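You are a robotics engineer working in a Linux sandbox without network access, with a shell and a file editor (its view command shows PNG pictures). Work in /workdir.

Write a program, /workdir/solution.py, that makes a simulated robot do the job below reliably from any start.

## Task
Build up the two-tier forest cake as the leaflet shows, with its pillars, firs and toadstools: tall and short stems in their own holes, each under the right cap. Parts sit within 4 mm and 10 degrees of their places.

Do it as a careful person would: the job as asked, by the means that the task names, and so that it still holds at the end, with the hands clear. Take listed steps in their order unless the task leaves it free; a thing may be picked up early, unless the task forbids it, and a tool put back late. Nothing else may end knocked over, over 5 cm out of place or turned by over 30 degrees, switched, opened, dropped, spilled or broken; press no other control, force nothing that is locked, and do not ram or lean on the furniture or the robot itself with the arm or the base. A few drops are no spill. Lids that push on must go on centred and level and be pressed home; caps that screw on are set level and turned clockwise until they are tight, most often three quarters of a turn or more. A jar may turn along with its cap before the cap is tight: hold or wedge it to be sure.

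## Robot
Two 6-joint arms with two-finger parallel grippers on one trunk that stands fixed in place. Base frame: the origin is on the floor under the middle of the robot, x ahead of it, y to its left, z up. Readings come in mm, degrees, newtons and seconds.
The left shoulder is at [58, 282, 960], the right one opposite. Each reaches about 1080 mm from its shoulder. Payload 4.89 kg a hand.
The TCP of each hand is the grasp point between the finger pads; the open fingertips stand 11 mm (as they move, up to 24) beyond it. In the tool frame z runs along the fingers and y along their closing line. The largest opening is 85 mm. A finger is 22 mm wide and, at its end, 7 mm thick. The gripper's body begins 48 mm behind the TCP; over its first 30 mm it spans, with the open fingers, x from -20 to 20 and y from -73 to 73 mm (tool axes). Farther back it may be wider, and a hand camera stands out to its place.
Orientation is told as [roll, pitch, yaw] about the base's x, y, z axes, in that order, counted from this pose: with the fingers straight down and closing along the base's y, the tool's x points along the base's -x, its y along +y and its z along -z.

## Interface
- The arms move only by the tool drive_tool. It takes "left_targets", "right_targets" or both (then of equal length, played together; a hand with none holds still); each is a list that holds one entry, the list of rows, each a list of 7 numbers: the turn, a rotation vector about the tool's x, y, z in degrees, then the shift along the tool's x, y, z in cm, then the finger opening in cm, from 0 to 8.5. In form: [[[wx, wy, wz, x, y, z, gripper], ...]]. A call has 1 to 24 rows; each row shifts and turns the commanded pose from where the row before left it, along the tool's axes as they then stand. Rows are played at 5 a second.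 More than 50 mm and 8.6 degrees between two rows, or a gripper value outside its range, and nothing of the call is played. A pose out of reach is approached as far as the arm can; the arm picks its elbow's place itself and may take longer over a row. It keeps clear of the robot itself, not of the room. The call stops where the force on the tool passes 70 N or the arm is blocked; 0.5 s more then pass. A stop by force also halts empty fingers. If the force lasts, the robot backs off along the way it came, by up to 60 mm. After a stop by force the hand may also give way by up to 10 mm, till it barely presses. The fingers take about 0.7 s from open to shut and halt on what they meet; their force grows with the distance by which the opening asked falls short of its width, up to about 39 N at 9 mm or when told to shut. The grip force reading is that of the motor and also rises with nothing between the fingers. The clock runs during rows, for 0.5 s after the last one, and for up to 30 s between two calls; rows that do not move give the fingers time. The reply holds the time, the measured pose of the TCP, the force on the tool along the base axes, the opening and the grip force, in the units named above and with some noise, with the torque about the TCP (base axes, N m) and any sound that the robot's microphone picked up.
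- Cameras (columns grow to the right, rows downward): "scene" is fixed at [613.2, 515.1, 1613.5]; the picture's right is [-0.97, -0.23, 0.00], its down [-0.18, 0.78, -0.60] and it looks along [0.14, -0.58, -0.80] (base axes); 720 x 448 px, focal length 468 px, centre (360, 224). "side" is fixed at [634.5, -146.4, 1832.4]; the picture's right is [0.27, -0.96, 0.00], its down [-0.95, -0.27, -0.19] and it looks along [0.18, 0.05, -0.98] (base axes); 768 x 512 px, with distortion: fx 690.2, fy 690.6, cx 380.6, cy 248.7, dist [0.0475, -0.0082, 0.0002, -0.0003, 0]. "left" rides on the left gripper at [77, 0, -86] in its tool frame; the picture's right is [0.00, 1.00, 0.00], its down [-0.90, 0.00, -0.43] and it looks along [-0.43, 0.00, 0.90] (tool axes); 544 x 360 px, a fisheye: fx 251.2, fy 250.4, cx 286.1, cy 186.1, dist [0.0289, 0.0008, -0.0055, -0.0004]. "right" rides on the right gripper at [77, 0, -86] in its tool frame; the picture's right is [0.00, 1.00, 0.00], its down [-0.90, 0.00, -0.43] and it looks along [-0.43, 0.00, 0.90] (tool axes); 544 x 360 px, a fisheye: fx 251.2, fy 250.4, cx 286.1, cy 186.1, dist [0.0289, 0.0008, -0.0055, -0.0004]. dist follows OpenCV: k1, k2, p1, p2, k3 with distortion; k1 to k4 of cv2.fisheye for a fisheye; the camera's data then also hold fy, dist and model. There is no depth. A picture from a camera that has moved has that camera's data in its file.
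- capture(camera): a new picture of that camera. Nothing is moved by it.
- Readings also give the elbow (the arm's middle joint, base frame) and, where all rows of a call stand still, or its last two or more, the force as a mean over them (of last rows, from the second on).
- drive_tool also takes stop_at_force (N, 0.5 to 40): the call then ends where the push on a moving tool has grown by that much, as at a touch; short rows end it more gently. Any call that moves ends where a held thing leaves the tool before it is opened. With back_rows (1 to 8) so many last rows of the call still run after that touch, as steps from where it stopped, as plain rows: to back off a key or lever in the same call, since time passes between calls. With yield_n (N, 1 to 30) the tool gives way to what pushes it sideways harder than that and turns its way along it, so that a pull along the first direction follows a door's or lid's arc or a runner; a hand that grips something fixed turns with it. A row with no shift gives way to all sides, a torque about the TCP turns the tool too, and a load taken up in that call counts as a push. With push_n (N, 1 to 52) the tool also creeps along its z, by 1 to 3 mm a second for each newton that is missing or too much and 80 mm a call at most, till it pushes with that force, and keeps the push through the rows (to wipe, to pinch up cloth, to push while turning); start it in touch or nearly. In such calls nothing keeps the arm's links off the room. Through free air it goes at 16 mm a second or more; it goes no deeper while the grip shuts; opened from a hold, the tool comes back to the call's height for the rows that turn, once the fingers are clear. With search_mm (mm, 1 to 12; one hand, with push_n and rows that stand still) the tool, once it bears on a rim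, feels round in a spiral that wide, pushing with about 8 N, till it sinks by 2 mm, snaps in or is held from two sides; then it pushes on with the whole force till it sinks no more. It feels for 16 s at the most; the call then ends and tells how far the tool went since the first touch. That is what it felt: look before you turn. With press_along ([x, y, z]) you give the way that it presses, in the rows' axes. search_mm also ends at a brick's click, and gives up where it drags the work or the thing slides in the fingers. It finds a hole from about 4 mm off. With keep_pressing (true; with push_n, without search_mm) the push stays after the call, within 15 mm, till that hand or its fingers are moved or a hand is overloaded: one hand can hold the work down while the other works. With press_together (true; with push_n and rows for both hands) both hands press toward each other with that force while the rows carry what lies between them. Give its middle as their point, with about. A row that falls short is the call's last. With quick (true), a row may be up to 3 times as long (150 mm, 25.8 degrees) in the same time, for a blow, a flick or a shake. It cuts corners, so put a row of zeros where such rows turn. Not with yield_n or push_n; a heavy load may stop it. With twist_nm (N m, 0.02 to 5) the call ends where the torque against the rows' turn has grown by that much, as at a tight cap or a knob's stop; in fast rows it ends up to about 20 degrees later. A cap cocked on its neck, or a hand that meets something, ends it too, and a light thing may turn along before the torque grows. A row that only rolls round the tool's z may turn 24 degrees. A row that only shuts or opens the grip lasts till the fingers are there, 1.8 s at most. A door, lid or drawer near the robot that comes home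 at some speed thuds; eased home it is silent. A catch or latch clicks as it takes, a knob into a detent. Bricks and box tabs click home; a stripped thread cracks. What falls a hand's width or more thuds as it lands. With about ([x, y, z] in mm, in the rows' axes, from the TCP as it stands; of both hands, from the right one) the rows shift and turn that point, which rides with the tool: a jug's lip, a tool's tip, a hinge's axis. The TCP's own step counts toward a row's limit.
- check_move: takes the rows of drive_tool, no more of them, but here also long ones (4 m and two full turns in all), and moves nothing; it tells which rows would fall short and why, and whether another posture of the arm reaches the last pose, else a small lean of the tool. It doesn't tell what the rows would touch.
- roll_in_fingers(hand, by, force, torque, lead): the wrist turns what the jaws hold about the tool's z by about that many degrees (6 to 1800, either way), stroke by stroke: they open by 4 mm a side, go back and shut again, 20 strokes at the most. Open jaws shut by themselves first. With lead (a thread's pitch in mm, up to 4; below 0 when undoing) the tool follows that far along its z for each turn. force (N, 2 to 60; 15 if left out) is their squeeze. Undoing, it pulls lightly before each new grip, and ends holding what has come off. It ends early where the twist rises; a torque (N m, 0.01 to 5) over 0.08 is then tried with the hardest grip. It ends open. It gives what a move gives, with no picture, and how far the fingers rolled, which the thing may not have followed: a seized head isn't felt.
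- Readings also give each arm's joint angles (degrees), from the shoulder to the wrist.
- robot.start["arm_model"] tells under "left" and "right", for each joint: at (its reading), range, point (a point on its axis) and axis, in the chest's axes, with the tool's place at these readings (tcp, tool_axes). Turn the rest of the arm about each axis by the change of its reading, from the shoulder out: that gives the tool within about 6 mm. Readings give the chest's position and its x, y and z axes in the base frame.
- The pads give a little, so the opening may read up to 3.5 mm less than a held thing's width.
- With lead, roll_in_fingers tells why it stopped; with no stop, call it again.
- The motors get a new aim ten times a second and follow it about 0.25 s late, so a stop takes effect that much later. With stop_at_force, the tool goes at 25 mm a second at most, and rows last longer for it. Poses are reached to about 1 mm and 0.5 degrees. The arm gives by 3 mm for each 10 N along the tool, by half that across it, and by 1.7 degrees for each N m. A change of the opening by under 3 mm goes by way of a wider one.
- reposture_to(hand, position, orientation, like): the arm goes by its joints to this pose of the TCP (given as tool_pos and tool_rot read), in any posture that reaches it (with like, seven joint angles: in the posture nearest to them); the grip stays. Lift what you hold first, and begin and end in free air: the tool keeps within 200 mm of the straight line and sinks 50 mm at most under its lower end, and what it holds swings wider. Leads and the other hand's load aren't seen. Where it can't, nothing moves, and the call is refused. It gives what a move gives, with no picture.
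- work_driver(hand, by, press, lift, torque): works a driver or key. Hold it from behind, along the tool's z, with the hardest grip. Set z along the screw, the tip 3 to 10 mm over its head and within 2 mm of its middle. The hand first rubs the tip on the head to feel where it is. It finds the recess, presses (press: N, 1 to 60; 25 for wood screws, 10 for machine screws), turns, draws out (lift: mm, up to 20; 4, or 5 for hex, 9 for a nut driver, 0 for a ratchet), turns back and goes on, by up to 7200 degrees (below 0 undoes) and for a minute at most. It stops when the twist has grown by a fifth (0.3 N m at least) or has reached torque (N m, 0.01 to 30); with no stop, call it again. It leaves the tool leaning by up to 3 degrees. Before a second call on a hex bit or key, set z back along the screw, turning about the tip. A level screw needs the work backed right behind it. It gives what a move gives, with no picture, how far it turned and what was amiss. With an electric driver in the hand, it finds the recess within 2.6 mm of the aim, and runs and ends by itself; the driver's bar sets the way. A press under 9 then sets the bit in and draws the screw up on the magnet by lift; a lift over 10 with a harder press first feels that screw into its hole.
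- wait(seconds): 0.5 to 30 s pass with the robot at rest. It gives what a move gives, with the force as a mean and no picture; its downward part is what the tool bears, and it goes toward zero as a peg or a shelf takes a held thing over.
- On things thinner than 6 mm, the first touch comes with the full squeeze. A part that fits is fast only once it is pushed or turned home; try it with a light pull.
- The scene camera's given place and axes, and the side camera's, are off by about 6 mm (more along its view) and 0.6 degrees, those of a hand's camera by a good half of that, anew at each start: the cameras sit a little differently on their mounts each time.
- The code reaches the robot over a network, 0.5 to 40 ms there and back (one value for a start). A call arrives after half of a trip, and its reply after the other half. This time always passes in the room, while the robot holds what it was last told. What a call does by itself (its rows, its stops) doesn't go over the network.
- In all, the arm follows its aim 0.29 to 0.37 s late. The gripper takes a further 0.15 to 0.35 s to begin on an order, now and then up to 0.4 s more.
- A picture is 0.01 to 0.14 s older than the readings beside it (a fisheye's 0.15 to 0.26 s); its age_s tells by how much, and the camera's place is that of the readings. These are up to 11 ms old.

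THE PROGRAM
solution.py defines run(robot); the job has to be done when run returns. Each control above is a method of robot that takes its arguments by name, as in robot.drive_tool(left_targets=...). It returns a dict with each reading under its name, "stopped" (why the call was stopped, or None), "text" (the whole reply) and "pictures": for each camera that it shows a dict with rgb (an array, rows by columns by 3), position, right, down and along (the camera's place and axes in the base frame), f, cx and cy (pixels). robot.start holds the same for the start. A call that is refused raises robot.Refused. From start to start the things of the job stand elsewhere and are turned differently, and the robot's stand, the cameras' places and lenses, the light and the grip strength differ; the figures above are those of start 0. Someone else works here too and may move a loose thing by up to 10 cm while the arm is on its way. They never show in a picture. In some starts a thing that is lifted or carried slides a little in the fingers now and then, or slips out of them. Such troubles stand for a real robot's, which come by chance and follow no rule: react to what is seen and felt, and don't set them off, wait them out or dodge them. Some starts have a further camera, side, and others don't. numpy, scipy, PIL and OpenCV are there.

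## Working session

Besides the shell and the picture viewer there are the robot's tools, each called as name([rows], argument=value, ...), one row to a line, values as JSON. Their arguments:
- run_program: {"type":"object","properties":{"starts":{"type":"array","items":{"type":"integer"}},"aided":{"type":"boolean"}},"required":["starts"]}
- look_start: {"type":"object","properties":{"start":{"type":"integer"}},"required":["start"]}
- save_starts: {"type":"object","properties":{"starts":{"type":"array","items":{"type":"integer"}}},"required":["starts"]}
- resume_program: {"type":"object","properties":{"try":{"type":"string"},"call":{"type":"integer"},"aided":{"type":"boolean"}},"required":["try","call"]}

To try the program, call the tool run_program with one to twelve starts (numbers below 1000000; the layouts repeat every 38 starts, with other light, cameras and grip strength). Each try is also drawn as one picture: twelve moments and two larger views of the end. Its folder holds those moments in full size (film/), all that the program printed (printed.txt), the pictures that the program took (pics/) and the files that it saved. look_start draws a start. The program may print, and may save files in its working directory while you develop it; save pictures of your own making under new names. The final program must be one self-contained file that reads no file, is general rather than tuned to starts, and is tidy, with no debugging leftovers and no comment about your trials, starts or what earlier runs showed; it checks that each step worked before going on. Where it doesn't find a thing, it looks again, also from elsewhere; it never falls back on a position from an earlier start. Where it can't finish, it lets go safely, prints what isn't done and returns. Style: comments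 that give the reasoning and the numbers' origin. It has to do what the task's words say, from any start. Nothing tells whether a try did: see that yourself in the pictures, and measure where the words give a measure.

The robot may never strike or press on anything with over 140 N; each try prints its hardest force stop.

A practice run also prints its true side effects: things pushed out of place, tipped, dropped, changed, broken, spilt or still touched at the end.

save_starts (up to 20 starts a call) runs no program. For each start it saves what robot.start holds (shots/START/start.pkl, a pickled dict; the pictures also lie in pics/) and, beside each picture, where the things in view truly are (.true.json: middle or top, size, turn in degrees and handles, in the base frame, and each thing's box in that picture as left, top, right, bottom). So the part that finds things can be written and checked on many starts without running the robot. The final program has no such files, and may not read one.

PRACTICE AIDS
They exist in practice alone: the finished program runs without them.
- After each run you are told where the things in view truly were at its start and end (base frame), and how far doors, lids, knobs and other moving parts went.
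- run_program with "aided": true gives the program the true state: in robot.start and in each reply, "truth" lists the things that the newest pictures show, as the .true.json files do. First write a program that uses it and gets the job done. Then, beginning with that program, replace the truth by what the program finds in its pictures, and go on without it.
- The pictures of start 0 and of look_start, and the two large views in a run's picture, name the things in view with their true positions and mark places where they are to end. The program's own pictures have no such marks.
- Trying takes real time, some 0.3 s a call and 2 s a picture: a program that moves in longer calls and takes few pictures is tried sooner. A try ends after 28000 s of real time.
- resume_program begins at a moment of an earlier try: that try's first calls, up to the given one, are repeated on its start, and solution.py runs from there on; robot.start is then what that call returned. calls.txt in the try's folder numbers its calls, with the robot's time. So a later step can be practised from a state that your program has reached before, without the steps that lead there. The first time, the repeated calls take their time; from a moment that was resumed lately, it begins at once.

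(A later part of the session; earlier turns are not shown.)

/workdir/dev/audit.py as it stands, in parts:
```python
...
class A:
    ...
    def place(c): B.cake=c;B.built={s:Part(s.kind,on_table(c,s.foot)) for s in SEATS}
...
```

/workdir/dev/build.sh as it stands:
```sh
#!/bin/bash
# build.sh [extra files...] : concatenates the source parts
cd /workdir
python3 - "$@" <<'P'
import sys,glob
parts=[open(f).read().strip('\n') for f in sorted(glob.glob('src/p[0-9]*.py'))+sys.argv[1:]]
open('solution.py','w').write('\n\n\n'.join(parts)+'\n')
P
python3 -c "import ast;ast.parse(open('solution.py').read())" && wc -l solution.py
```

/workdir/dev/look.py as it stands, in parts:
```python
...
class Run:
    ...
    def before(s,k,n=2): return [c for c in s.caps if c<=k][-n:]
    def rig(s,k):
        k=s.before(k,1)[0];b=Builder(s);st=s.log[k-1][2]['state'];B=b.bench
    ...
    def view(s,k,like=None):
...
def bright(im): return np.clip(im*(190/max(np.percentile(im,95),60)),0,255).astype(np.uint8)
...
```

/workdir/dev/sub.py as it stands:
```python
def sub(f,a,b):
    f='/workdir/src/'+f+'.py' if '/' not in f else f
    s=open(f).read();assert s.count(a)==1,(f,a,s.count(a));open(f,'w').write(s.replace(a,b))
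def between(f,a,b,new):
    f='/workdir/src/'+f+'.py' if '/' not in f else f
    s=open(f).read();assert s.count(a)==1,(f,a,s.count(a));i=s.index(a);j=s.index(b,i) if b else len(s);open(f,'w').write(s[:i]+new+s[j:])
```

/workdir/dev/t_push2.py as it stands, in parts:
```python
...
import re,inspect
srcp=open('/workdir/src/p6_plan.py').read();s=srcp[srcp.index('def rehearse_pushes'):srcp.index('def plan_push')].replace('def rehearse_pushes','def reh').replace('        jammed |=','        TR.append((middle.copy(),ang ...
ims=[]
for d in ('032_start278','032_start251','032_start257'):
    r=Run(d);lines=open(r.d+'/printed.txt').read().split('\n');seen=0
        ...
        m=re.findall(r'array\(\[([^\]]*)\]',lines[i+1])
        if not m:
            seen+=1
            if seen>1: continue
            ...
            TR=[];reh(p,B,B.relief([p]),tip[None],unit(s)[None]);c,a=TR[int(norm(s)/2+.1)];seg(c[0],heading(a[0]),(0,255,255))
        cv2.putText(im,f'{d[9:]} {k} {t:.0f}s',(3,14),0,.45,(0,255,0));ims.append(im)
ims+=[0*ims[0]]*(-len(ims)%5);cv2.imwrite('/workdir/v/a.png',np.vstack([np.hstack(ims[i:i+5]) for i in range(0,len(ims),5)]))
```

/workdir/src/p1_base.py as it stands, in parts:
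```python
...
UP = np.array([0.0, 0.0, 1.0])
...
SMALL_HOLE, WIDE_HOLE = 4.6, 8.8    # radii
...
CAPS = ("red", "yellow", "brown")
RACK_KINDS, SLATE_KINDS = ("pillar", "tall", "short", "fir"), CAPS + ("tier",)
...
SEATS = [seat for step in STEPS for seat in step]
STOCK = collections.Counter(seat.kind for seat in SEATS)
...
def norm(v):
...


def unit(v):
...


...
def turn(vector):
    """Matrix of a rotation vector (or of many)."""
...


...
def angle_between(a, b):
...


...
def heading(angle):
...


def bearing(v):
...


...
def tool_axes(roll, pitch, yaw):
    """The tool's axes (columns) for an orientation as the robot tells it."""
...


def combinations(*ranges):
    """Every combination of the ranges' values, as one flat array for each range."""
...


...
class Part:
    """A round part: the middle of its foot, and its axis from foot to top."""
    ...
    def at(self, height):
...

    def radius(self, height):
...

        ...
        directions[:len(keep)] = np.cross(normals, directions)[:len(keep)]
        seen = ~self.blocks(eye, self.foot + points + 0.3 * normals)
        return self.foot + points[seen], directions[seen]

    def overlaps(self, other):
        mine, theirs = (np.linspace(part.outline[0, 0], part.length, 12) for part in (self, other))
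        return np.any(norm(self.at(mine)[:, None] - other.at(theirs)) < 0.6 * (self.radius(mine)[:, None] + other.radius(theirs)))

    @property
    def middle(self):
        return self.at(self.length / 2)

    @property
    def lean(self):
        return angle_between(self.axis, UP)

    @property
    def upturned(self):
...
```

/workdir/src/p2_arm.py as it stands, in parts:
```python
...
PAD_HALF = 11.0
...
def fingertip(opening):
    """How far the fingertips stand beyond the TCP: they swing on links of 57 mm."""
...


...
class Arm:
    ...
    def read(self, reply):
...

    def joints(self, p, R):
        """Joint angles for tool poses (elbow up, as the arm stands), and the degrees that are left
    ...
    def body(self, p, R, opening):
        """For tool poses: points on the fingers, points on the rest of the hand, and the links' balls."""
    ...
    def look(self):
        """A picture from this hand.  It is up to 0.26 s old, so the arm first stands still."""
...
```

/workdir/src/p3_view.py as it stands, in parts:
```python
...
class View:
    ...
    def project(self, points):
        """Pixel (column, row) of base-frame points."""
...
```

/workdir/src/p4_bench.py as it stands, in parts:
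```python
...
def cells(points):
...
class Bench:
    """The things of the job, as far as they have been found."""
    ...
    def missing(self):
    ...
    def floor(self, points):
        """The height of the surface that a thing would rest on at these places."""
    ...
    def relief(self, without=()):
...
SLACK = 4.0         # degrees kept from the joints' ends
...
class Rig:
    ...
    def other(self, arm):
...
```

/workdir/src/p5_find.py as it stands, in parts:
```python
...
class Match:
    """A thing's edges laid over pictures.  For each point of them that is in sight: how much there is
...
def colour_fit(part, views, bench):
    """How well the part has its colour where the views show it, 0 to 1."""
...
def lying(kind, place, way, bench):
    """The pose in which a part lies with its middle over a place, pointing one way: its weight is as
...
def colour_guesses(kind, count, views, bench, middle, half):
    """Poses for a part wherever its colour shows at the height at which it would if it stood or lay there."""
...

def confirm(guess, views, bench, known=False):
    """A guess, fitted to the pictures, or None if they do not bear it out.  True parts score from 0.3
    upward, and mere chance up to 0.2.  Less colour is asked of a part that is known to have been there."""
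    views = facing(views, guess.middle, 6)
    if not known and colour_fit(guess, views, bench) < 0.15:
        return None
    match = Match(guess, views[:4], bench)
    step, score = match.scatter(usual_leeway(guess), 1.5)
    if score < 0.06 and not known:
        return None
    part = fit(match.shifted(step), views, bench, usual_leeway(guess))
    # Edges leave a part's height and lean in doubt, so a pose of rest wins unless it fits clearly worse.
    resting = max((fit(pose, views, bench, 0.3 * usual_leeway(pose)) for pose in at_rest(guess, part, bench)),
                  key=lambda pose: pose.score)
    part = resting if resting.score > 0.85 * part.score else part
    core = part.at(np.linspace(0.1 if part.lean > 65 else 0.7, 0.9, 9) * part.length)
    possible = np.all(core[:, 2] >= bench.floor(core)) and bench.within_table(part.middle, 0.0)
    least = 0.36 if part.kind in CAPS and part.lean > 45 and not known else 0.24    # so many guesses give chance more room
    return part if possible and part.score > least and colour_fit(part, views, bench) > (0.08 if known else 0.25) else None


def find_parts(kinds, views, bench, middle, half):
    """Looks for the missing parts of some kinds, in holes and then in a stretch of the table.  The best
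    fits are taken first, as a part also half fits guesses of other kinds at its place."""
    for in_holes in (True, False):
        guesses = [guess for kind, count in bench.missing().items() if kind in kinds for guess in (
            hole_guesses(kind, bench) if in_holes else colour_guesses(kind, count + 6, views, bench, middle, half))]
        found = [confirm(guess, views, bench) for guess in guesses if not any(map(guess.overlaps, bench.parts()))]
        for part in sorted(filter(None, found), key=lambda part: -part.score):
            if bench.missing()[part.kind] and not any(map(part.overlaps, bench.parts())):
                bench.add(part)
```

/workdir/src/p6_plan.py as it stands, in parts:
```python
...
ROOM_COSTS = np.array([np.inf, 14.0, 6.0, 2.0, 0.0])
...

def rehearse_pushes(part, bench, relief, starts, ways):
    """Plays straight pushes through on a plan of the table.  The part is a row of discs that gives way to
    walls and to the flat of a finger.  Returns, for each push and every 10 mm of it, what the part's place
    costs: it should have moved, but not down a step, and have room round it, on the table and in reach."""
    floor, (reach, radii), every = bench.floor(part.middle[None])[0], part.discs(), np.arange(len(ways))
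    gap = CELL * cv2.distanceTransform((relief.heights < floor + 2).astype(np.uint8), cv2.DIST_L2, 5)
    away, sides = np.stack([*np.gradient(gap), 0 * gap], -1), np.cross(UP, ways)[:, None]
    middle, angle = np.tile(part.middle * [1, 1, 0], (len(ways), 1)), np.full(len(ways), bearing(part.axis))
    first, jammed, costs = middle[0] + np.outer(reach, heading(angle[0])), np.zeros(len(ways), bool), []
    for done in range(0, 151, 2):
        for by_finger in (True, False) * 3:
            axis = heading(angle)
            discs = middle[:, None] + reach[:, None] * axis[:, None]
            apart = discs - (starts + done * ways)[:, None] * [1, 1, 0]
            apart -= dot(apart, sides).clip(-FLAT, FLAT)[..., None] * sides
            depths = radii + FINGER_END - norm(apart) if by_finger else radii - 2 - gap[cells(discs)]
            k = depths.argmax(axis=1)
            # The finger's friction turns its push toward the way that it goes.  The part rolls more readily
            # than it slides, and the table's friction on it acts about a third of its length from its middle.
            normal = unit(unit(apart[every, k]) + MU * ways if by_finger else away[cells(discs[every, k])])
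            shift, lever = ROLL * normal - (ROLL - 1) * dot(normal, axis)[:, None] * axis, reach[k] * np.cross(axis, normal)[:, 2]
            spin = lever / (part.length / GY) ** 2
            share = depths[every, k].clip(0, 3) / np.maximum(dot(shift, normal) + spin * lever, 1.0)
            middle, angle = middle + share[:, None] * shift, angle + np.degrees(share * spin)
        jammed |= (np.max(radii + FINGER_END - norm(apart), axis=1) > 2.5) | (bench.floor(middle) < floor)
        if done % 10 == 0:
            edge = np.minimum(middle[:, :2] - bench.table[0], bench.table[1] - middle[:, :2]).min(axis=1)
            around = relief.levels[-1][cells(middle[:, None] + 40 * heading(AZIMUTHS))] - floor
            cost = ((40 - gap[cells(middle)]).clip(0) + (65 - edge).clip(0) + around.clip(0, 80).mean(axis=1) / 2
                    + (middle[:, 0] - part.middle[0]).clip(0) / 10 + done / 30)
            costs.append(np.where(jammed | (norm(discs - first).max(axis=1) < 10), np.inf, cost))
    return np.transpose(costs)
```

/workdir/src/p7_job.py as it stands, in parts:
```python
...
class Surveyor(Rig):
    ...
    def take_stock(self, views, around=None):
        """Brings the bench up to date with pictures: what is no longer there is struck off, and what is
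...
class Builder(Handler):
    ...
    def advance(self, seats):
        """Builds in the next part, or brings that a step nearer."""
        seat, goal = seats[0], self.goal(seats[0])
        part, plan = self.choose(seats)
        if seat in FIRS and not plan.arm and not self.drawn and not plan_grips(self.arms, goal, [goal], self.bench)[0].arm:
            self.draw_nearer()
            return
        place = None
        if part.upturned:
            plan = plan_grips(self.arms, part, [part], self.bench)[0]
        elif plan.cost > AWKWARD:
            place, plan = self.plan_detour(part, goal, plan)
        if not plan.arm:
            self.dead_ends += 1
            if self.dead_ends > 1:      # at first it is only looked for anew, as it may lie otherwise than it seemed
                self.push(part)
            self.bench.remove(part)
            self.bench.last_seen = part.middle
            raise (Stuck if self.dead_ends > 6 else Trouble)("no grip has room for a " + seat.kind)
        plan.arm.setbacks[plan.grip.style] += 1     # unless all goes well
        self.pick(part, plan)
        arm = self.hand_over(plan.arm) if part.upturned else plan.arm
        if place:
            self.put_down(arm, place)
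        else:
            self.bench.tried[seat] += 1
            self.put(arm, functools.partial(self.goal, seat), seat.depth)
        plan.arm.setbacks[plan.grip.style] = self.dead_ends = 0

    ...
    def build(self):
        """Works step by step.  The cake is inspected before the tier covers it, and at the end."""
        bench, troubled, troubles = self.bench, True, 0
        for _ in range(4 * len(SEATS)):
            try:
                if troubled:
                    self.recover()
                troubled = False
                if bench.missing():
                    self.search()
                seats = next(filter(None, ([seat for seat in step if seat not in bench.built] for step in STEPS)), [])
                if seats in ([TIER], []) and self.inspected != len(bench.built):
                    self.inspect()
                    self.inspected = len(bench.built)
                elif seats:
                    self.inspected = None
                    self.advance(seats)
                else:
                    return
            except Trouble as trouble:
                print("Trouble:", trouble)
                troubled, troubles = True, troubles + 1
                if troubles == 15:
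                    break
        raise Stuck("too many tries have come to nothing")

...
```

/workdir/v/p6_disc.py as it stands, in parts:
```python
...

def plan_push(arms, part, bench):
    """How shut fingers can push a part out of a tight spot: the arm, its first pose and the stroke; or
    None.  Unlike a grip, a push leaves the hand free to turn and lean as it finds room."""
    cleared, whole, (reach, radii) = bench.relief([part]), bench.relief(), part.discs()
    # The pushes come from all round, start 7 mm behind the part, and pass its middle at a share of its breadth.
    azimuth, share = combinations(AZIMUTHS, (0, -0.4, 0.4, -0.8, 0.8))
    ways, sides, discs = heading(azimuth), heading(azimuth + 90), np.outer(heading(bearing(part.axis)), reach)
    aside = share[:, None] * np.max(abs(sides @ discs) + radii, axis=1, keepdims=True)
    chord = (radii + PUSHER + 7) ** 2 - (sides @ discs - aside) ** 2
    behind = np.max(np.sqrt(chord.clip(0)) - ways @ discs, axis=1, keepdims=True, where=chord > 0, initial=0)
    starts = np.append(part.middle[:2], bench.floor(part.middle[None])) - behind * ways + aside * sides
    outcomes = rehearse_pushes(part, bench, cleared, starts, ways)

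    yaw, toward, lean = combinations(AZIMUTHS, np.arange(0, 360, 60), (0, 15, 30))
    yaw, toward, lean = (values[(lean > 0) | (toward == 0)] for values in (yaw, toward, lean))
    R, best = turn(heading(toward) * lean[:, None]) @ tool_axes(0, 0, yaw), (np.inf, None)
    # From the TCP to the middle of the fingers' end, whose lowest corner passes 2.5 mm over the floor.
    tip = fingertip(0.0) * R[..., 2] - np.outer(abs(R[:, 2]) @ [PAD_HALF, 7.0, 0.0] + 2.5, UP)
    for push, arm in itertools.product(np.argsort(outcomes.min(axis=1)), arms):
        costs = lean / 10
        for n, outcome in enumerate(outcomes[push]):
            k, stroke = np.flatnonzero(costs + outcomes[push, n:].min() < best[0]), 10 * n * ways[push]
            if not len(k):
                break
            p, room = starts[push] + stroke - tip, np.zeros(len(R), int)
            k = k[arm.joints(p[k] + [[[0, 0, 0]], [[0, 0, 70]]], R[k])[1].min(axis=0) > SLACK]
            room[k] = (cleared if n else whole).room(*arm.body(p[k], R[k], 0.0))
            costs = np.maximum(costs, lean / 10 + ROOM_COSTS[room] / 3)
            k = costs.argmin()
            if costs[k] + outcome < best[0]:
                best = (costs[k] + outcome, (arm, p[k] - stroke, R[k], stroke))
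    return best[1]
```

```bash
cd /workdir && cat > dev/e.py <<'E'
exec(open('/workdir/dev/sub.py').read())
sub('p6_plan','def rehearse_pushes','''# Shut, the fingers end in 22 by 14 mm; for a push that counts as a line of 8 mm with 7 mm round it.
FLAT, FINGER_END = 4.0, 7.0


def rehearse_pushes''')
between('p6_plan',"            # The finger's friction turns","        jammed |=",'''            # The rubber's friction turns its push mostly toward the way that it goes; the table's friction
            # holds the part back at its two ends.
            normal = unit(unit(apart[every, k]) + 2 * ways if by_finger else away[cells(discs[every, k])])
            lever = reach[k] * np.cross(axis, normal)[:, 2]
            spin = lever / (part.length / 2) ** 2
            shift = depths[every, k].clip(0, 3) / (1 + spin * lever)
            middle, angle = middle + shift[:, None] * normal, angle + np.degrees(shift * spin)
''')
open('/workdir/src/p6_plan.py','a').write('''

def plan_push(arms, part, bench):
    """How shut fingers can push a part out of a tight spot: the arm, its first pose and the stroke; or None."""
    cleared, whole, (reach, radii) = bench.relief([part]), bench.relief(), part.discs()
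    # The pushes come from all round, start 6 mm behind the part, and pass its middle at a share of its breadth.
    azimuth, share = combinations(np.arange(0.0, 360, 7.5), (0, -0.4, 0.4, -0.75, 0.75))
    ways, sides, discs = heading(azimuth), heading(azimuth + 90), np.outer(heading(bearing(part.axis)), reach)
    aside = share[:, None] * (np.max(abs(sides @ discs) + radii, axis=1, keepdims=True) + 2)
    chord = (radii + FINGER_END + 6) ** 2 - (abs(sides @ discs - aside) - FLAT).clip(0) ** 2
    behind = np.max(np.sqrt(chord.clip(0)) - ways @ discs, axis=1, keepdims=True, where=chord > 0, initial=0)
    starts = np.append(part.middle[:2], bench.floor(part.middle[None])) - behind * ways + aside * sides
    outcomes, best = rehearse_pushes(part, bench, cleared, starts, ways), (np.inf, None)
    # The hand may lean to find room, but that lifts a corner of the fingers, which can then ride up on the part.
    yaw, toward, lean = combinations((-110, -90, -70, 70, 90, 110), np.arange(0, 360, 45), (0, 12, 25))
    yaw, toward, lean = (values[(lean > 0) | (toward == 0)] for values in (yaw, toward, lean))
    for push, arm in itertools.product(np.argsort(outcomes.min(axis=1)), arms):
        R = turn(azimuth[push] * UP) @ turn(heading(toward) * lean[:, None]) @ tool_axes(0, 0, yaw)
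        # From the TCP to the middle of the fingers' end, whose lowest corner passes 2.5 mm over the floor.
        tip = fingertip(0.0) * R[..., 2] - np.outer(abs(R[:, 2]) @ [PAD_HALF, FINGER_END, 0.0] + 2.5, UP)
        costs = least = lean / 8 + 15 * abs(R[:, 2, 0]) + abs(abs(yaw) - 90) / 10
        for n, outcome in enumerate(outcomes[push]):
            k, stroke = np.flatnonzero(costs + outcomes[push, n:].min() < best[0]), 10 * n * ways[push]
            if not len(k):
                break
            p, room = starts[push] + stroke - tip, np.zeros(len(R), int)
            k = k[arm.joints(p[k] + [[[0, 0, 0]], [[0, 0, 70]]], R[k])[1].min(axis=0) > SLACK]
            room[k] = (cleared if n else whole).room(*arm.body(p[k], R[k], 0.0))
            costs = np.maximum(costs, least + ROOM_COSTS[room] / 6)
            k = costs.argmin()
            if costs[k] + outcome < best[0]:
                best = (costs[k] + outcome, (arm, p[k] - stroke, R[k], stroke))
    return best[1]
''')
s=open('/workdir/dev/t_push2.py').read()
s=s.replace("('032_start278','032_start251','032_start257')","('033_start251','033_start229','033_start243')").replace("        if not m:\n","        cnt+=1\n        if cnt%2 or norm(p.foot-foot)>3: continue\n        if not m:\n").replace('ims=[]','ims=[];cnt=0').replace("        if m:\n","        if 0:\n").replace("{t:.0f}s'","{t:.0f}s lean {angle_between(R[:,2],-UP) if pl else -1:.0f}'")
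open('/workdir/dev/t_push2.py','w').write(s)
E
python3 dev/e.py; dev/build.sh; time python3 dev/t_push2.py; cat > dev/t_ph.py <<'E'
exec(open('/workdir/dev/look.py').read())
r=Run('033_start243');ks=r.before(152,3);print(ks)
b=r.rig(ks[-1]);B=b.bench;V=[r.view(k) for k in ks];ph=Part('short',[908,-206,740]);real=lying('short',np.array([715,-102,740.]),heading(-40),B)
ims=[]
for k,v in zip(ks,V):
    im=bright(cv2.imread(r.files[k]))
    for p,c in((ph,(0,0,255)),(real,(0,255,0))):
        uv=v.project(p.middle[None]);uv=uv[0] if isinstance(uv,tuple) else uv;cv2.circle(im,tuple(np.ravel(uv)[:2].astype(int)),22,c,1)
    ims.append(im)
cv2.imwrite('/workdir/v/b.png',np.hstack(ims));print([(p.kind,p.foot.round()) for p in B.loose if p.kind in('short','tier')],B.missing())
for g in colour_guesses('short',7,V,B,np.array([714,-105,755.]),(200,200)):
    p=confirm(g,V,B);print(g.foot.round(),g.axis.round(1),p and (p.foot.round(),round(p.score,2),round(p.sight,2),round(colour_fit(p,V,B),2)))
E
python3 dev/t_ph.py
```

```text
2275 solution.py
[146, 149, 152]
[('short', array([729., 266., 750.])), ('tier', array([ 870., -247.,  740.])), ('short', array([762., 330., 756.]))] Counter({'short': 1})
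[ 706. -110.  740.] [0. 0. 1.] None
[ 894. -182.  740.] [0. 0. 1.] None
[ 722. -118.  740.] [0. 0. 1.] None
[ 772. -230.  748.] [0. 0. 1.] None
[ 852. -195.  740.] [0. 0. 1.] None
[ 906. -205.  740.] [0. 0. 1.] (array([ 908., -206.,  740.]), np.float64(0.34), 0.74, np.float64(0.44))
[914.  22. 821.] [0. 0. 1.] None
[ 729. -117.  749.] [-0.7  0.7 -0.1] None
[699. -88. 749.] [ 0.7 -0.7 -0.1] (array([699., -88., 750.]), np.float64(0.28), 2.43, np.float64(0.75))
[ 822. -285.  749.] [-0.3  1.  -0.1] None
[ 811. -245.  749.] [ 0.3 -1.  -0.1] None
[ 902. -198.  749.] [-1.   0.3 -0.1] None
[ 861. -187.  749.] [ 1.  -0.3 -0.1] None
[ 814. -268.  749.] [ 0.   1.  -0.1] None
[ 814. -227.  749.] [-0.  -1.  -0.1] None
[ 811. -253.  749.] [ 0.3  1.  -0.1] None
[ 822. -212.  749.] [-0.3 -1.  -0.1] None
[ 817. -222.  749.] [ 0.7  0.7 -0.1] None
[ 846. -193.  749.] [-0.7 -0.7 -0.1] None
[ 919. -220.  749.] [-0.7  0.7 -0.1] None
[ 889. -190.  749.] [ 0.7 -0.7 -0.1] None
real	0m18.237s
user	0m17.764s
sys	0m0.577s
```

View /workdir/v/a.png

```text
The path /workdir/v/a.png does not exist. Please provide a valid path.
```

View /workdir/v/b.png

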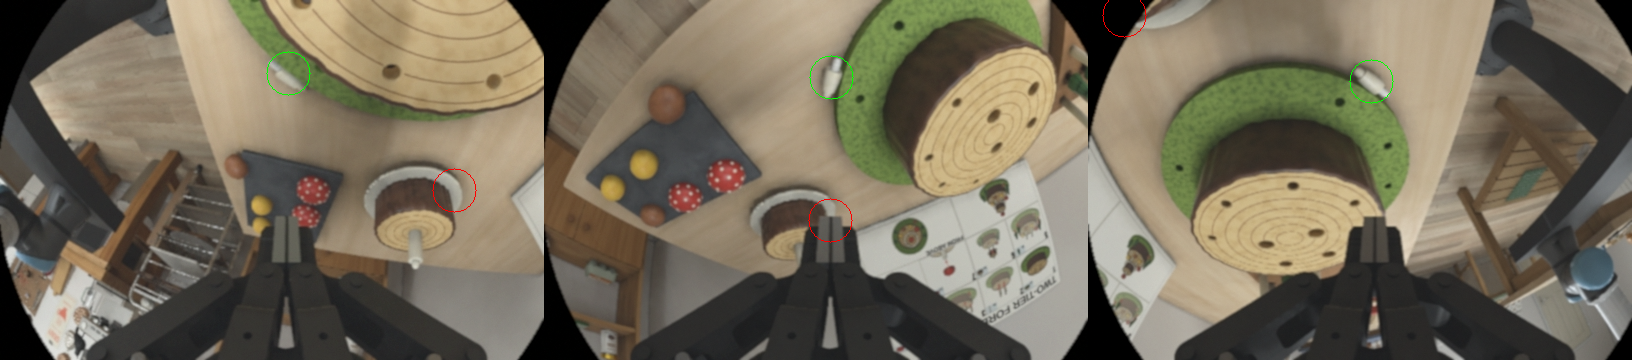

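```bash
cd /workdir && grep -n "a.png" dev/data.py; sed -n 280,327p src/p5_find.py; sed -n 61,76p src/p1_base.py; cat > dev/t.py <<'E'
exec(open('/workdir/dev/look.py').read())
for s in SEATS:
    for t in SEATS:
        if s is not t and Part(s.kind,s.foot).overlaps(Part(t.kind,t.foot)) and SEATS.index(s)>SEATS.index(t): print(s.kind,t.kind)
E
python3 dev/t.py; python3 dev/t_push2.py
```

```text
        return [Part(part.kind, [*part.middle[:2], floor])]
    return [lying(part.kind, part.middle, unit(part.axis * [1, 1, 0]), bench)]


def hole_guesses(kind, bench):
    """Poses that a part would have in the rack, or built in.  Where it went missing, it may also lean
    with just the tip of its peg caught in a hole."""
    holes = [(on_table(bench.cake, seat.mouth), seat.depth) for seat in SEATS if seat.kind == kind and bench.tried[seat]]
    if kind in RACK_KINDS and "rack" in bench.trays:
        holes += [(mouth, rack_depth(kind)) for mouth in on_table(bench.trays["rack"].pose, RACK_MOUTHS)]
    for mouth, depth in holes:
        yield Part(kind, mouth - depth * UP)
        if kind in RACK_KINDS and bench.last_seen is not None and norm((mouth - bench.last_seen)[:2]) < 40:
            for way, lean in itertools.product(heading(np.arange(0, 360, 30)), (25, 50)):
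                axis = turn(lean * way) @ UP
                yield Part(kind, mouth - 4 * axis, axis)


def colour_guesses(kind, count, views, bench, middle, half):
    """Poses for a part wherever its colour shows at the height at which it would if it stood or lay there."""
    size, colour = 2.5, kind if kind in COLOURS else "spot"
    floor, patch = level_grid(middle, half, size, 0.0), level_grid((0, 0), (70, 70), size, 0.0)
    floor[..., 2] = bench.floor(floor)
    length, radius = OUTLINE[kind][-1, 0], OUTLINE[kind][:, 1].max()
    height, spread = (10.0, radius) if kind in CAPS else {"fir": (38.0, 10.0), "tier": (96.0, 7.0)}.get(kind, (length - 2, 4.0))
    image = colour_map(views, colour, floor + UP * height)
    if kind in ("short", "tall"):   # much glints like a stem's pin, but little of that has a cream flank and a shadow below
        shadow = cv2.dilate(colour_map(views, "shadow", floor), np.ones((3, 3), np.uint8))
        image = np.sqrt(image * shadow) * colour_map(views, "cream", floor + UP * length / 2)
    places = [floor[at] for at, _ in peaks(image, [disc(spread, size, 30)], count)]
    yield from (sitting(kind, place, bench) if kind in CAPS else Part(kind, place) for place in places)
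    if kind in CAPS and bench.last_seen is not None:    # a cap that has fallen may lie any way up; its underside is white
        undersides = [floor[at] for at, _ in peaks(colour_map(views, "white", floor + UP * length),
                                                   [disc(radius, size, 30)], count)]
        for leans, spots in (((90, 125), places), ((150,), undersides)):
            for lean, spot, way in itertools.product(leans, spots, heading(np.arange(0, 360, 45))):
                yield toppled(kind, spot, turn(lean * way) @ UP)
        yield from (toppled(kind, spot, -UP) for spot in undersides)
    if kind in SLATE_KINDS:
        return
    extent = 22.0 if kind == "fir" else length / 2      # only a fir's crown is green
    ways = heading(np.arange(0, 180.0, 15))
    shapes = [((abs(patch @ way) < extent) & (abs(patch @ np.cross(UP, way)) < 0.75 * radius)).astype(np.float32) for way in ways]
    for (at, k), sign in itertools.product(peaks(colour_map(views, colour, floor + UP * 11), shapes, count), (1, -1)):
        # Near a step in the floor, a little more to the front or back makes for quite another slope.
        yield from distinct([lying(kind, floor[at] + shift * ways[k], sign * ways[k], bench) for shift in (0, -9, 9)])


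def polar(radius, angle, z):
    return np.array([radius * np.cos(np.radians(angle)), radius * np.sin(np.radians(angle)), z])


class Seat:
    """The place of one part: its foot in the cake's frame, how deep it goes in, and the seats it rests on."""

    def __init__(self, kind, mouth, bases=()):
        self.kind, self.mouth, self.bases = kind, np.array(mouth, float), bases
        self.depth = PILLAR_DEPTH if kind == "pillar" else PIN if kind in CAPS else PEG
        self.foot = self.mouth - self.depth * UP

    def capped(self, colour):
        return Seat(colour, self.foot + OUTLINE[self.kind][-1, 0] * UP, [self])


brown short
yellow short
brown short
red tall
yellow tall
tier pillar
tier pillar
tier pillar
tier pillar
red tier
```

View /workdir/v/a.png

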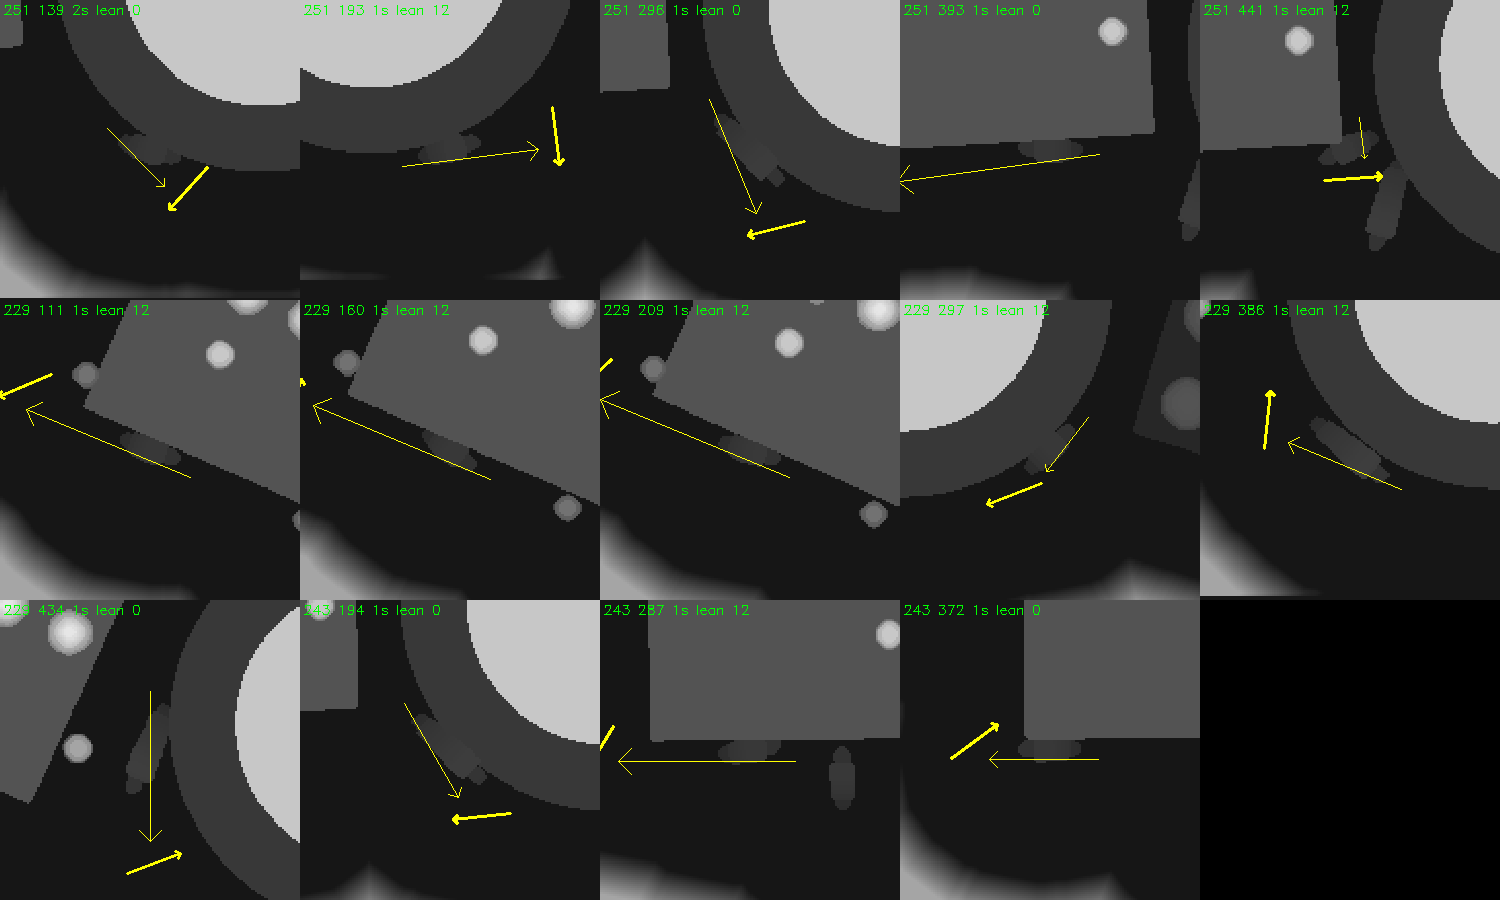

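```bash
cd /workdir && grep -n "overlaps" src/*.py; cat > dev/e.py <<'E'
exec(open('/workdir/dev/sub.py').read())
between('p1_base','    def overlaps(self, other):','    @property\n    def middle','''    def enters(self, other):
        """Whether its core runs into another part.  Pegs and pins, by which parts are joined, do not count."""
        heights = np.linspace(0.2, 0.75, 24) * self.length
        core = self.at(heights) - other.foot
        radii = other.radius(core @ other.axis)
        return np.any((radii > SMALL_HOLE) & (norm(np.cross(core, other.axis)) < radii + 0.2 * self.radius(heights)))

    def overlaps(self, other):
        return self.enters(other) or other.enters(self)

''')
sub('p5_find','''    fits are taken first, as a part also half fits guesses of other kinds at its place."""''','''    fits are taken first, as a part also half fits guesses of other kinds at its place; and a fit in a
    single picture counts for less."""''')
sub('p5_find','key=lambda part: -part.score):\n            if bench.missing','key=lambda part: -part.score * np.sqrt(min(part.sight, 1.5))):\n            if bench.missing')
sub('p7_job','raise (Stuck if self.dead_ends > 6 else Trouble)','raise (Stuck if self.dead_ends > 9 else Trouble)')
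sub('p7_job','if troubles == 15:','if troubles == 20:')
E
python3 dev/e.py; dev/build.sh; python3 dev/t.py; cat dev/t5.py; ls runs | grep -E "^02[0-9]" | tr '\n' ' '; for d in runs/02[0-9]_*; do [ -f $d/log.pk ] && echo -n "${d#runs/} "; done
```

```text
src/p1_base.py:269:    def overlaps(self, other):
src/p5_find.py:355:        found = [confirm(guess, views, bench) for guess in guesses if not any(map(guess.overlaps, bench.parts()))]
src/p5_find.py:357:            if bench.missing()[part.kind] and not any(map(part.overlaps, bench.parts())):
2282 solution.py
exec(open('/workdir/dev/data.py').read())
# planning through whole jobs on detected layouts
def detect(d):
    f=f'/workdir/v/det_{d}.pk'
    if not os.path.exists(f):
        rig,views,T=full(d);B=rig.bench
        for k in TRAYS: B.trays[k]=find_tray(k,views,B)
        find_parts(('pillar','tall','short','fir'),views,B,B.trays['rack'].pose,(220,220))
        find_parts(CAPS+('tier',),views,B,B.trays['slate'].pose+[80,0,0],(300,220))
        pickle.dump((B.cake,{k:t.pose for k,t in B.trays.items()},[(p.kind,p.foot,p.axis) for p in B.loose]),open(f,'wb'))
    c,t,l=pickle.load(open(f,'rb'));rig=Rig(Rb(int(d.split('start')[1])));B=rig.bench
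    B.cake=c;B.trays={k:Tray(k,p) for k,p in t.items()};B.loose=[Part(*x) for x in l];B.surveyed=True
    return rig
def desc(g):
    h=g.held;s=g.height
    return f"{np.degrees(np.arcsin(h.axis[0])):.0f}"+(f"@{s:.0f}" if s!=GRIP_HEIGHTS[h.kind][0] else '')
def plan_all(rig):
    B=rig.bench;out=[]
    for step in STEPS:
        for seat in step:
            seats=[s for s in step if s.kind==seat.kind and s not in B.built];parts=[p for p in B.loose if p.kind==seat.kind]
            goals=[Part(s.kind,on_table(B.cake,s.foot)) for s in seats]
            P=[plan_grips(rig.arms,p,goals,B) for p in parts]
            best=min(itertools.permutations(range(len(parts)),len(seats)),key=lambda o:sum(min(P[i][k].cost,200) for k,i in enumerate(o)))
            pl=P[best[0]][0];p=parts[best[0]]
            if pl.arm:
                if pl.cost>17: out.append(f"{seat.kind[:2]}{'L' if p.lean>45 else ''}:{pl.arm.side[0]}{desc(pl.grip)}/{pl.cost:.0f}")
            else:
                rel=B.relief([p]);ok=lambda q:{a.side[0]:sorted({desc(g) for g in grips(p.kind) if rate_poses(a,g,q,AZIMUTHS,B,rel)[0].min()<99})[:12] for a in rig.arms}
                out.append(f"\n **{seat.kind} {p.foot.round()} {p.axis.round(1)} -> {goals[0].foot.round()} take {ok(p)} leave {ok(goals[0])}\n".replace("'",""))
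            B.loose.remove(p);B.built[seat]=goals[0]
    return ' '.join(out)
for d in sys.argv[1:] or RUNS:
    rig=detect(d);t0=time.time();print(d,rig.bench.cake,plan_all(rig),round(time.time()-t0))
020_start193 020_start205 020_start209 020_start216 020_start217 020_start220 020_start224 020_start225 020_start226 020_start227 021_start162 021_start200 021_start217 022_start162 022_start205 022_start217 023_start162 023_start217 024_start162 024_start205 024_start217 025_start0 025_start2 025_start22 025_start25 025_start28 025_start6 026_start229 026_start243 026_start247 026_start251 026_start256 026_start257 026_start258 026_start260 026_start261 026_start265 027_start266 027_start268 027_start269 027_start270 027_start271 027_start272 027_start273 027_start274 027_start275 027_start276 028_start277 028_start278 028_start279 028_start280 028_start282 028_start283 028_start284 028_start286 028_start287 029_start278 020_start193 020_start205 020_start209 020_start216 020_start217 020_start220 020_start224 020_start225 020_start226 020_start227 021_start162 021_start200 021_start217 022_start162 022_start205 022_start217 023_start162 023_start217 024_start162 024_start205 024_start217 025_start0 025_start2 025_start22 025_start25 025_start28 025_start6 026_start229 026_start243 026_start247 026_start251 026_start256 026_start257 026_start258 026_start260 026_start261 026_start265 029_start278 
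```

```bash
cd /workdir && cat > dev/t_reg.py <<'E'
exec(open('/workdir/dev/look.py').read())
for d in sys.argv[1:]:
    r=Run(d);k0=next(k for k in r.caps if len((r.log[k-1][2].get('state') or {}).get('loose',[]))>=15)
    ref=r.rig(k0);V=[r.view(k,ref) for k in r.caps if k<k0][-18:];b=r.rig(k0);B=b.bench;B.loose=[];B.table=Bench().table
    b.take_stock(V)
    odd=[(p.kind,p.foot.round(),round(p.score,2)) for p in B.loose if not any(q.kind==p.kind and norm(q.middle-p.middle)<3 for q in ref.bench.loose)]
    # the last inspection: caps and tier are struck off and have to be found again
    ks=r.caps[-4:];b=r.rig(ks[-1]);B2=b.bench;V=[r.view(k) for k in ks];n=len(B2.built)
    gone=[s for s in B2.built if s.kind in SLATE_KINDS]
    for s in gone: B2.built.pop(s)
    B2.last_seen=np.append(B2.cake[:2],850);find_parts(STOCK,V,B2,B2.cake,(200,200))
    print(d,'survey',len(B.loose),'was',len(ref.bench.loose),odd,'| end',n,'refound',len(B2.built),dict(B2.missing()),[(p.kind,p.foot.round(),round(p.score,2)) for p in B2.loose],flush=True)
E
cd runs; L=($(ls -d 020_* 025_* 026_*)); cd ..; time ( timeout 560 python3 dev/t_reg.py ${L[@]:0:13} > v/r1.txt 2>&1 & timeout 560 python3 dev/t_reg.py ${L[@]:13} > v/r2.txt 2>&1; wait); cat v/r1.txt v/r2.txt | sed 's/array//g;s/np.float64//g;s/  */ /g' | cut -c1-260
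```

```text
020_start193 survey 20 was 20 [] | end 20 refound 20 {} []
020_start205 survey 20 was 20 [] | end 20 refound 19 {'red': 1} []
020_start209 survey 20 was 20 [] | end 17 refound 15 {'brown': 1, 'yellow': 1, 'red': 1} [('tier', ([ 927., -433., 740.]), (0.66)), ('red', ([ 758., -372., 748.]), (0.47))]
020_start216 survey 20 was 20 [] | end 20 refound 20 {} []
020_start217 survey 20 was 20 [] | end 20 refound 19 {'red': 1} []
020_start220 survey 20 was 20 [] | end 11 refound 11 {} [('fir', ([928., 274., 740.]), (0.5)), ('tier', ([ 950., -393., 740.]), (0.63)), ('fir', ([898., 77., 756.]), (0.56)), ('fir', ([899., 177., 756.]), (0.56)), ('fir', ([898., 127., 756.]), (0.58)), ('red',
020_start224 survey 20 was 20 [] | end 20 refound 18 {'yellow': 2} []
020_start225 survey 20 was 20 [] | end 20 refound 20 {} []
020_start226 survey 20 was 20 [] | end 20 refound 19 {'red': 1} []
020_start227 survey 20 was 20 [] | end 20 refound 19 {'brown': 1} []
025_start0 survey 20 was 20 [] | end 20 refound 20 {} []
025_start2 survey 20 was 20 [] | end 20 refound 20 {} []
025_start22 survey 20 was 20 [] | end 20 refound 20 {} []
025_start25 survey 20 was 20 [] | end 20 refound 19 {'red': 1} []
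025_start28 survey 20 was 20 [] | end 0 refound 0 {} [('pillar', ([987., 321., 744.]), (0.62)), ('pillar', ([984., 272., 744.]), (0.61)), ('pillar', ([982., 172., 744.]), (0.6)), ('pillar', ([983., 222., 744.]), (0.59)), ('fir', ([918., 380., 740.]), (0.55)), 
025_start6 survey 20 was 20 [] | end 20 refound 20 {} []
026_start229 survey 20 was 20 [] | end 20 refound 19 {} [('red', ([ 795., -158., 761.]), (0.4))]
026_start243 survey 20 was 20 [] | end 20 refound 20 {} []
026_start247 survey 20 was 20 [] | end 20 refound 20 {} []
026_start251 survey 20 was 20 [] | end 20 refound 20 {} []
026_start256 survey 20 was 20 [] | end 20 refound 20 {} []
026_start257 survey 20 was 20 [] | end 20 refound 18 {'brown': 1} [('red', ([ 787., -269., 761.]), (0.36))]
026_start258 survey 20 was 20 [] | end 20 refound 20 {} []
026_start260 survey 20 was 20 [] | end 20 refound 18 {'brown': 1, 'red': 1} []
026_start261 survey 20 was 20 [] | end 20 refound 19 {'red': 1} []
026_start265 survey 20 was 20 [] | end 20 refound 19 {} [('brown', ([877., 153., 785.]), (0.38))]
real	5m33.606s
user	10m41.040s
sys	0m1.145s
```

```bash
cd /workdir && cat > dev/t.py <<'E'
exec(open('/workdir/dev/look.py').read())
rows=[]
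for d in ('026_start229','026_start257','026_start265'):
    r=Run(d);ks=r.caps[-4:];b=r.rig(ks[-1]);B2=b.bench;V=[r.view(k) for k in ks];top=B2.built[SEATS[-1]]
    for s in [s for s in B2.built if s.kind in SLATE_KINDS]: B2.built.pop(s)
    B2.last_seen=np.append(B2.cake[:2],850);find_parts(STOCK,V,B2,B2.cake,(200,200));p=B2.loose[0];print(p.kind,p.lean,p.score,p.sight,colour_fit(p,V,B2),[round(Match(p,[v],B2).sight,2) for v in V],[round(Match(top,[v],B2).sight,2) for v in V])
    ims=[]
    for k,v in zip(ks,V):
        im=bright(cv2.imread(r.files[k]));uv=v.project(p.middle[None]);uv=uv[0] if isinstance(uv,tuple) else uv;cv2.circle(im,tuple(np.ravel(uv)[:2].astype(int)),26,(255,0,255),2);ims.append(cv2.resize(im,None,fx=.7,fy=.7))
    rows.append(np.hstack(ims))
cv2.imwrite('/workdir/v/b.png',np.vstack(rows))
E
python3 dev/t.py; grep -n "def colour_fit" -A22 src/p5_find.py
```

```text
red 173.29186927667905 0.3952394394580791 1.0 0.3019607843137255 [0.0, 0.0, 0.26, 0.0] [0.0, 0.0, 0.0, 0.0]
red 177.7735274670187 0.364828974649242 1.0 0.4294117647058824 [0.0, 0.0, 0.28, 0.0] [0.0, 0.15, 0.0, 0.0]
brown 87.83928714468809 0.3769763554386196 0.8936218420754504 0.2758169934640523 [0.23, 0.0, 0.11, 0.0] [0.0, 0.12, 0.0, 0.36]
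205:def colour_fit(part, views, bench):
206-    """How well the part has its colour where the views show it, 0 to 1."""
207-    name = part.kind if part.kind in COLOURS else "cream" if part.lean < 45 else "white"
208-    heights = np.linspace(0.7, 0.85, 5) if part.kind == "tier" else np.linspace(0.35, 0.75, 5)
209-    found = [0.0]
210-    for view in views:
211-        points = part.at(heights * part.length)
212-        points = points + unit(view.eye - points) * part.radius(heights * part.length)[:, None]
213-        underside = part.kind in CAPS and angle_between(part.foot - view.eye, part.axis) < 60
214-        if underside:
215-            points = part.foot + 0.7 * (part.rings(count=5)[0] - part.foot)
216-        pixels = view.project(points)
217-        seen = view.shows(pixels) & ~view.behind_hands(points) & ~bench.hidden(view.eye, points, [part])
218-        found += list(view.likeness("white" if underside else name, pixels)[seen])
219-    return np.mean(found)
220-
221-
222-def peaks(image, shapes, count):
223-    """The cells at which an image best shows one of the shapes on an empty ground, and which shape."""
224-    matches = []
225-    for shape in shapes:
226-        ground = cv2.dilate(shape, disc(3, 1, 3).round().astype(np.uint8)) - shape
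227-        matches.append(cv2.filter2D(image, -1, shape / shape.sum() - 0.8 * ground / ground.sum()))
```

View /workdir/v/b.png

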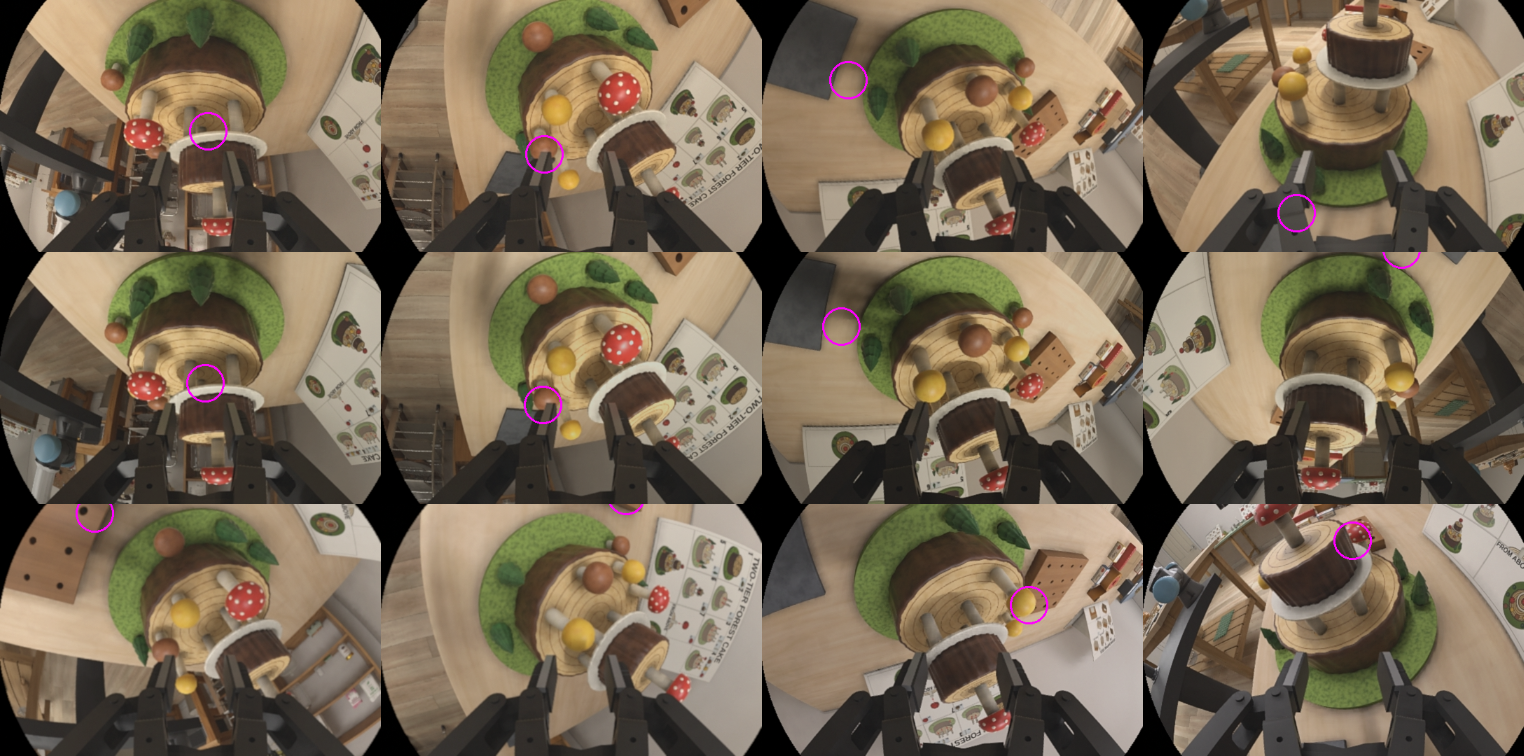

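```bash
cd /workdir && cat > dev/e.py <<'E'
exec(open('/workdir/dev/sub.py').read())
between('p5_find','    least = 0.36 if part.kind in CAPS','\n\ndef find_parts','''    least = 0.36 if part.kind in CAPS and part.lean > 45 and not known else 0.24    # so many guesses give chance more room
    fits = (part.score if known else evidence(part)) > least
    return part if possible and fits and colour_fit(part, views, bench) > (0.08 if known else 0.25) else None
''')
sub('p5_find','def confirm(guess','''def evidence(part):
    """A fit's score, marked down if there is little more than one picture to it."""
    return part.score * np.sqrt(min(part.sight / 1.5, 1.0))


def confirm(guess''')
sub('p5_find','''at its place; and a fit in a
    single picture counts for less."""''','''at its place."""''')
sub('p5_find','key=lambda part: -part.score * np.sqrt(min(part.sight, 1.5))):','key=evidence, reverse=True):')
E
python3 dev/e.py; dev/build.sh; sed -i "s/,odd,'| end'/,odd,'min evidence',round(min(map(evidence,B.loose)),2),'| end'/" dev/t_reg.py; cd runs; L=($(ls -d 020_* 025_* 026_*)); cd ..; nohup nice python3 dev/t_reg.py ${L[@]} > v/r1.txt 2>&1 &
sleep 8; cd /workdir; dev/build.sh dev/rec.py dev/x_wall2.py
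```

```text
2287 solution.py
2388 solution.py
```

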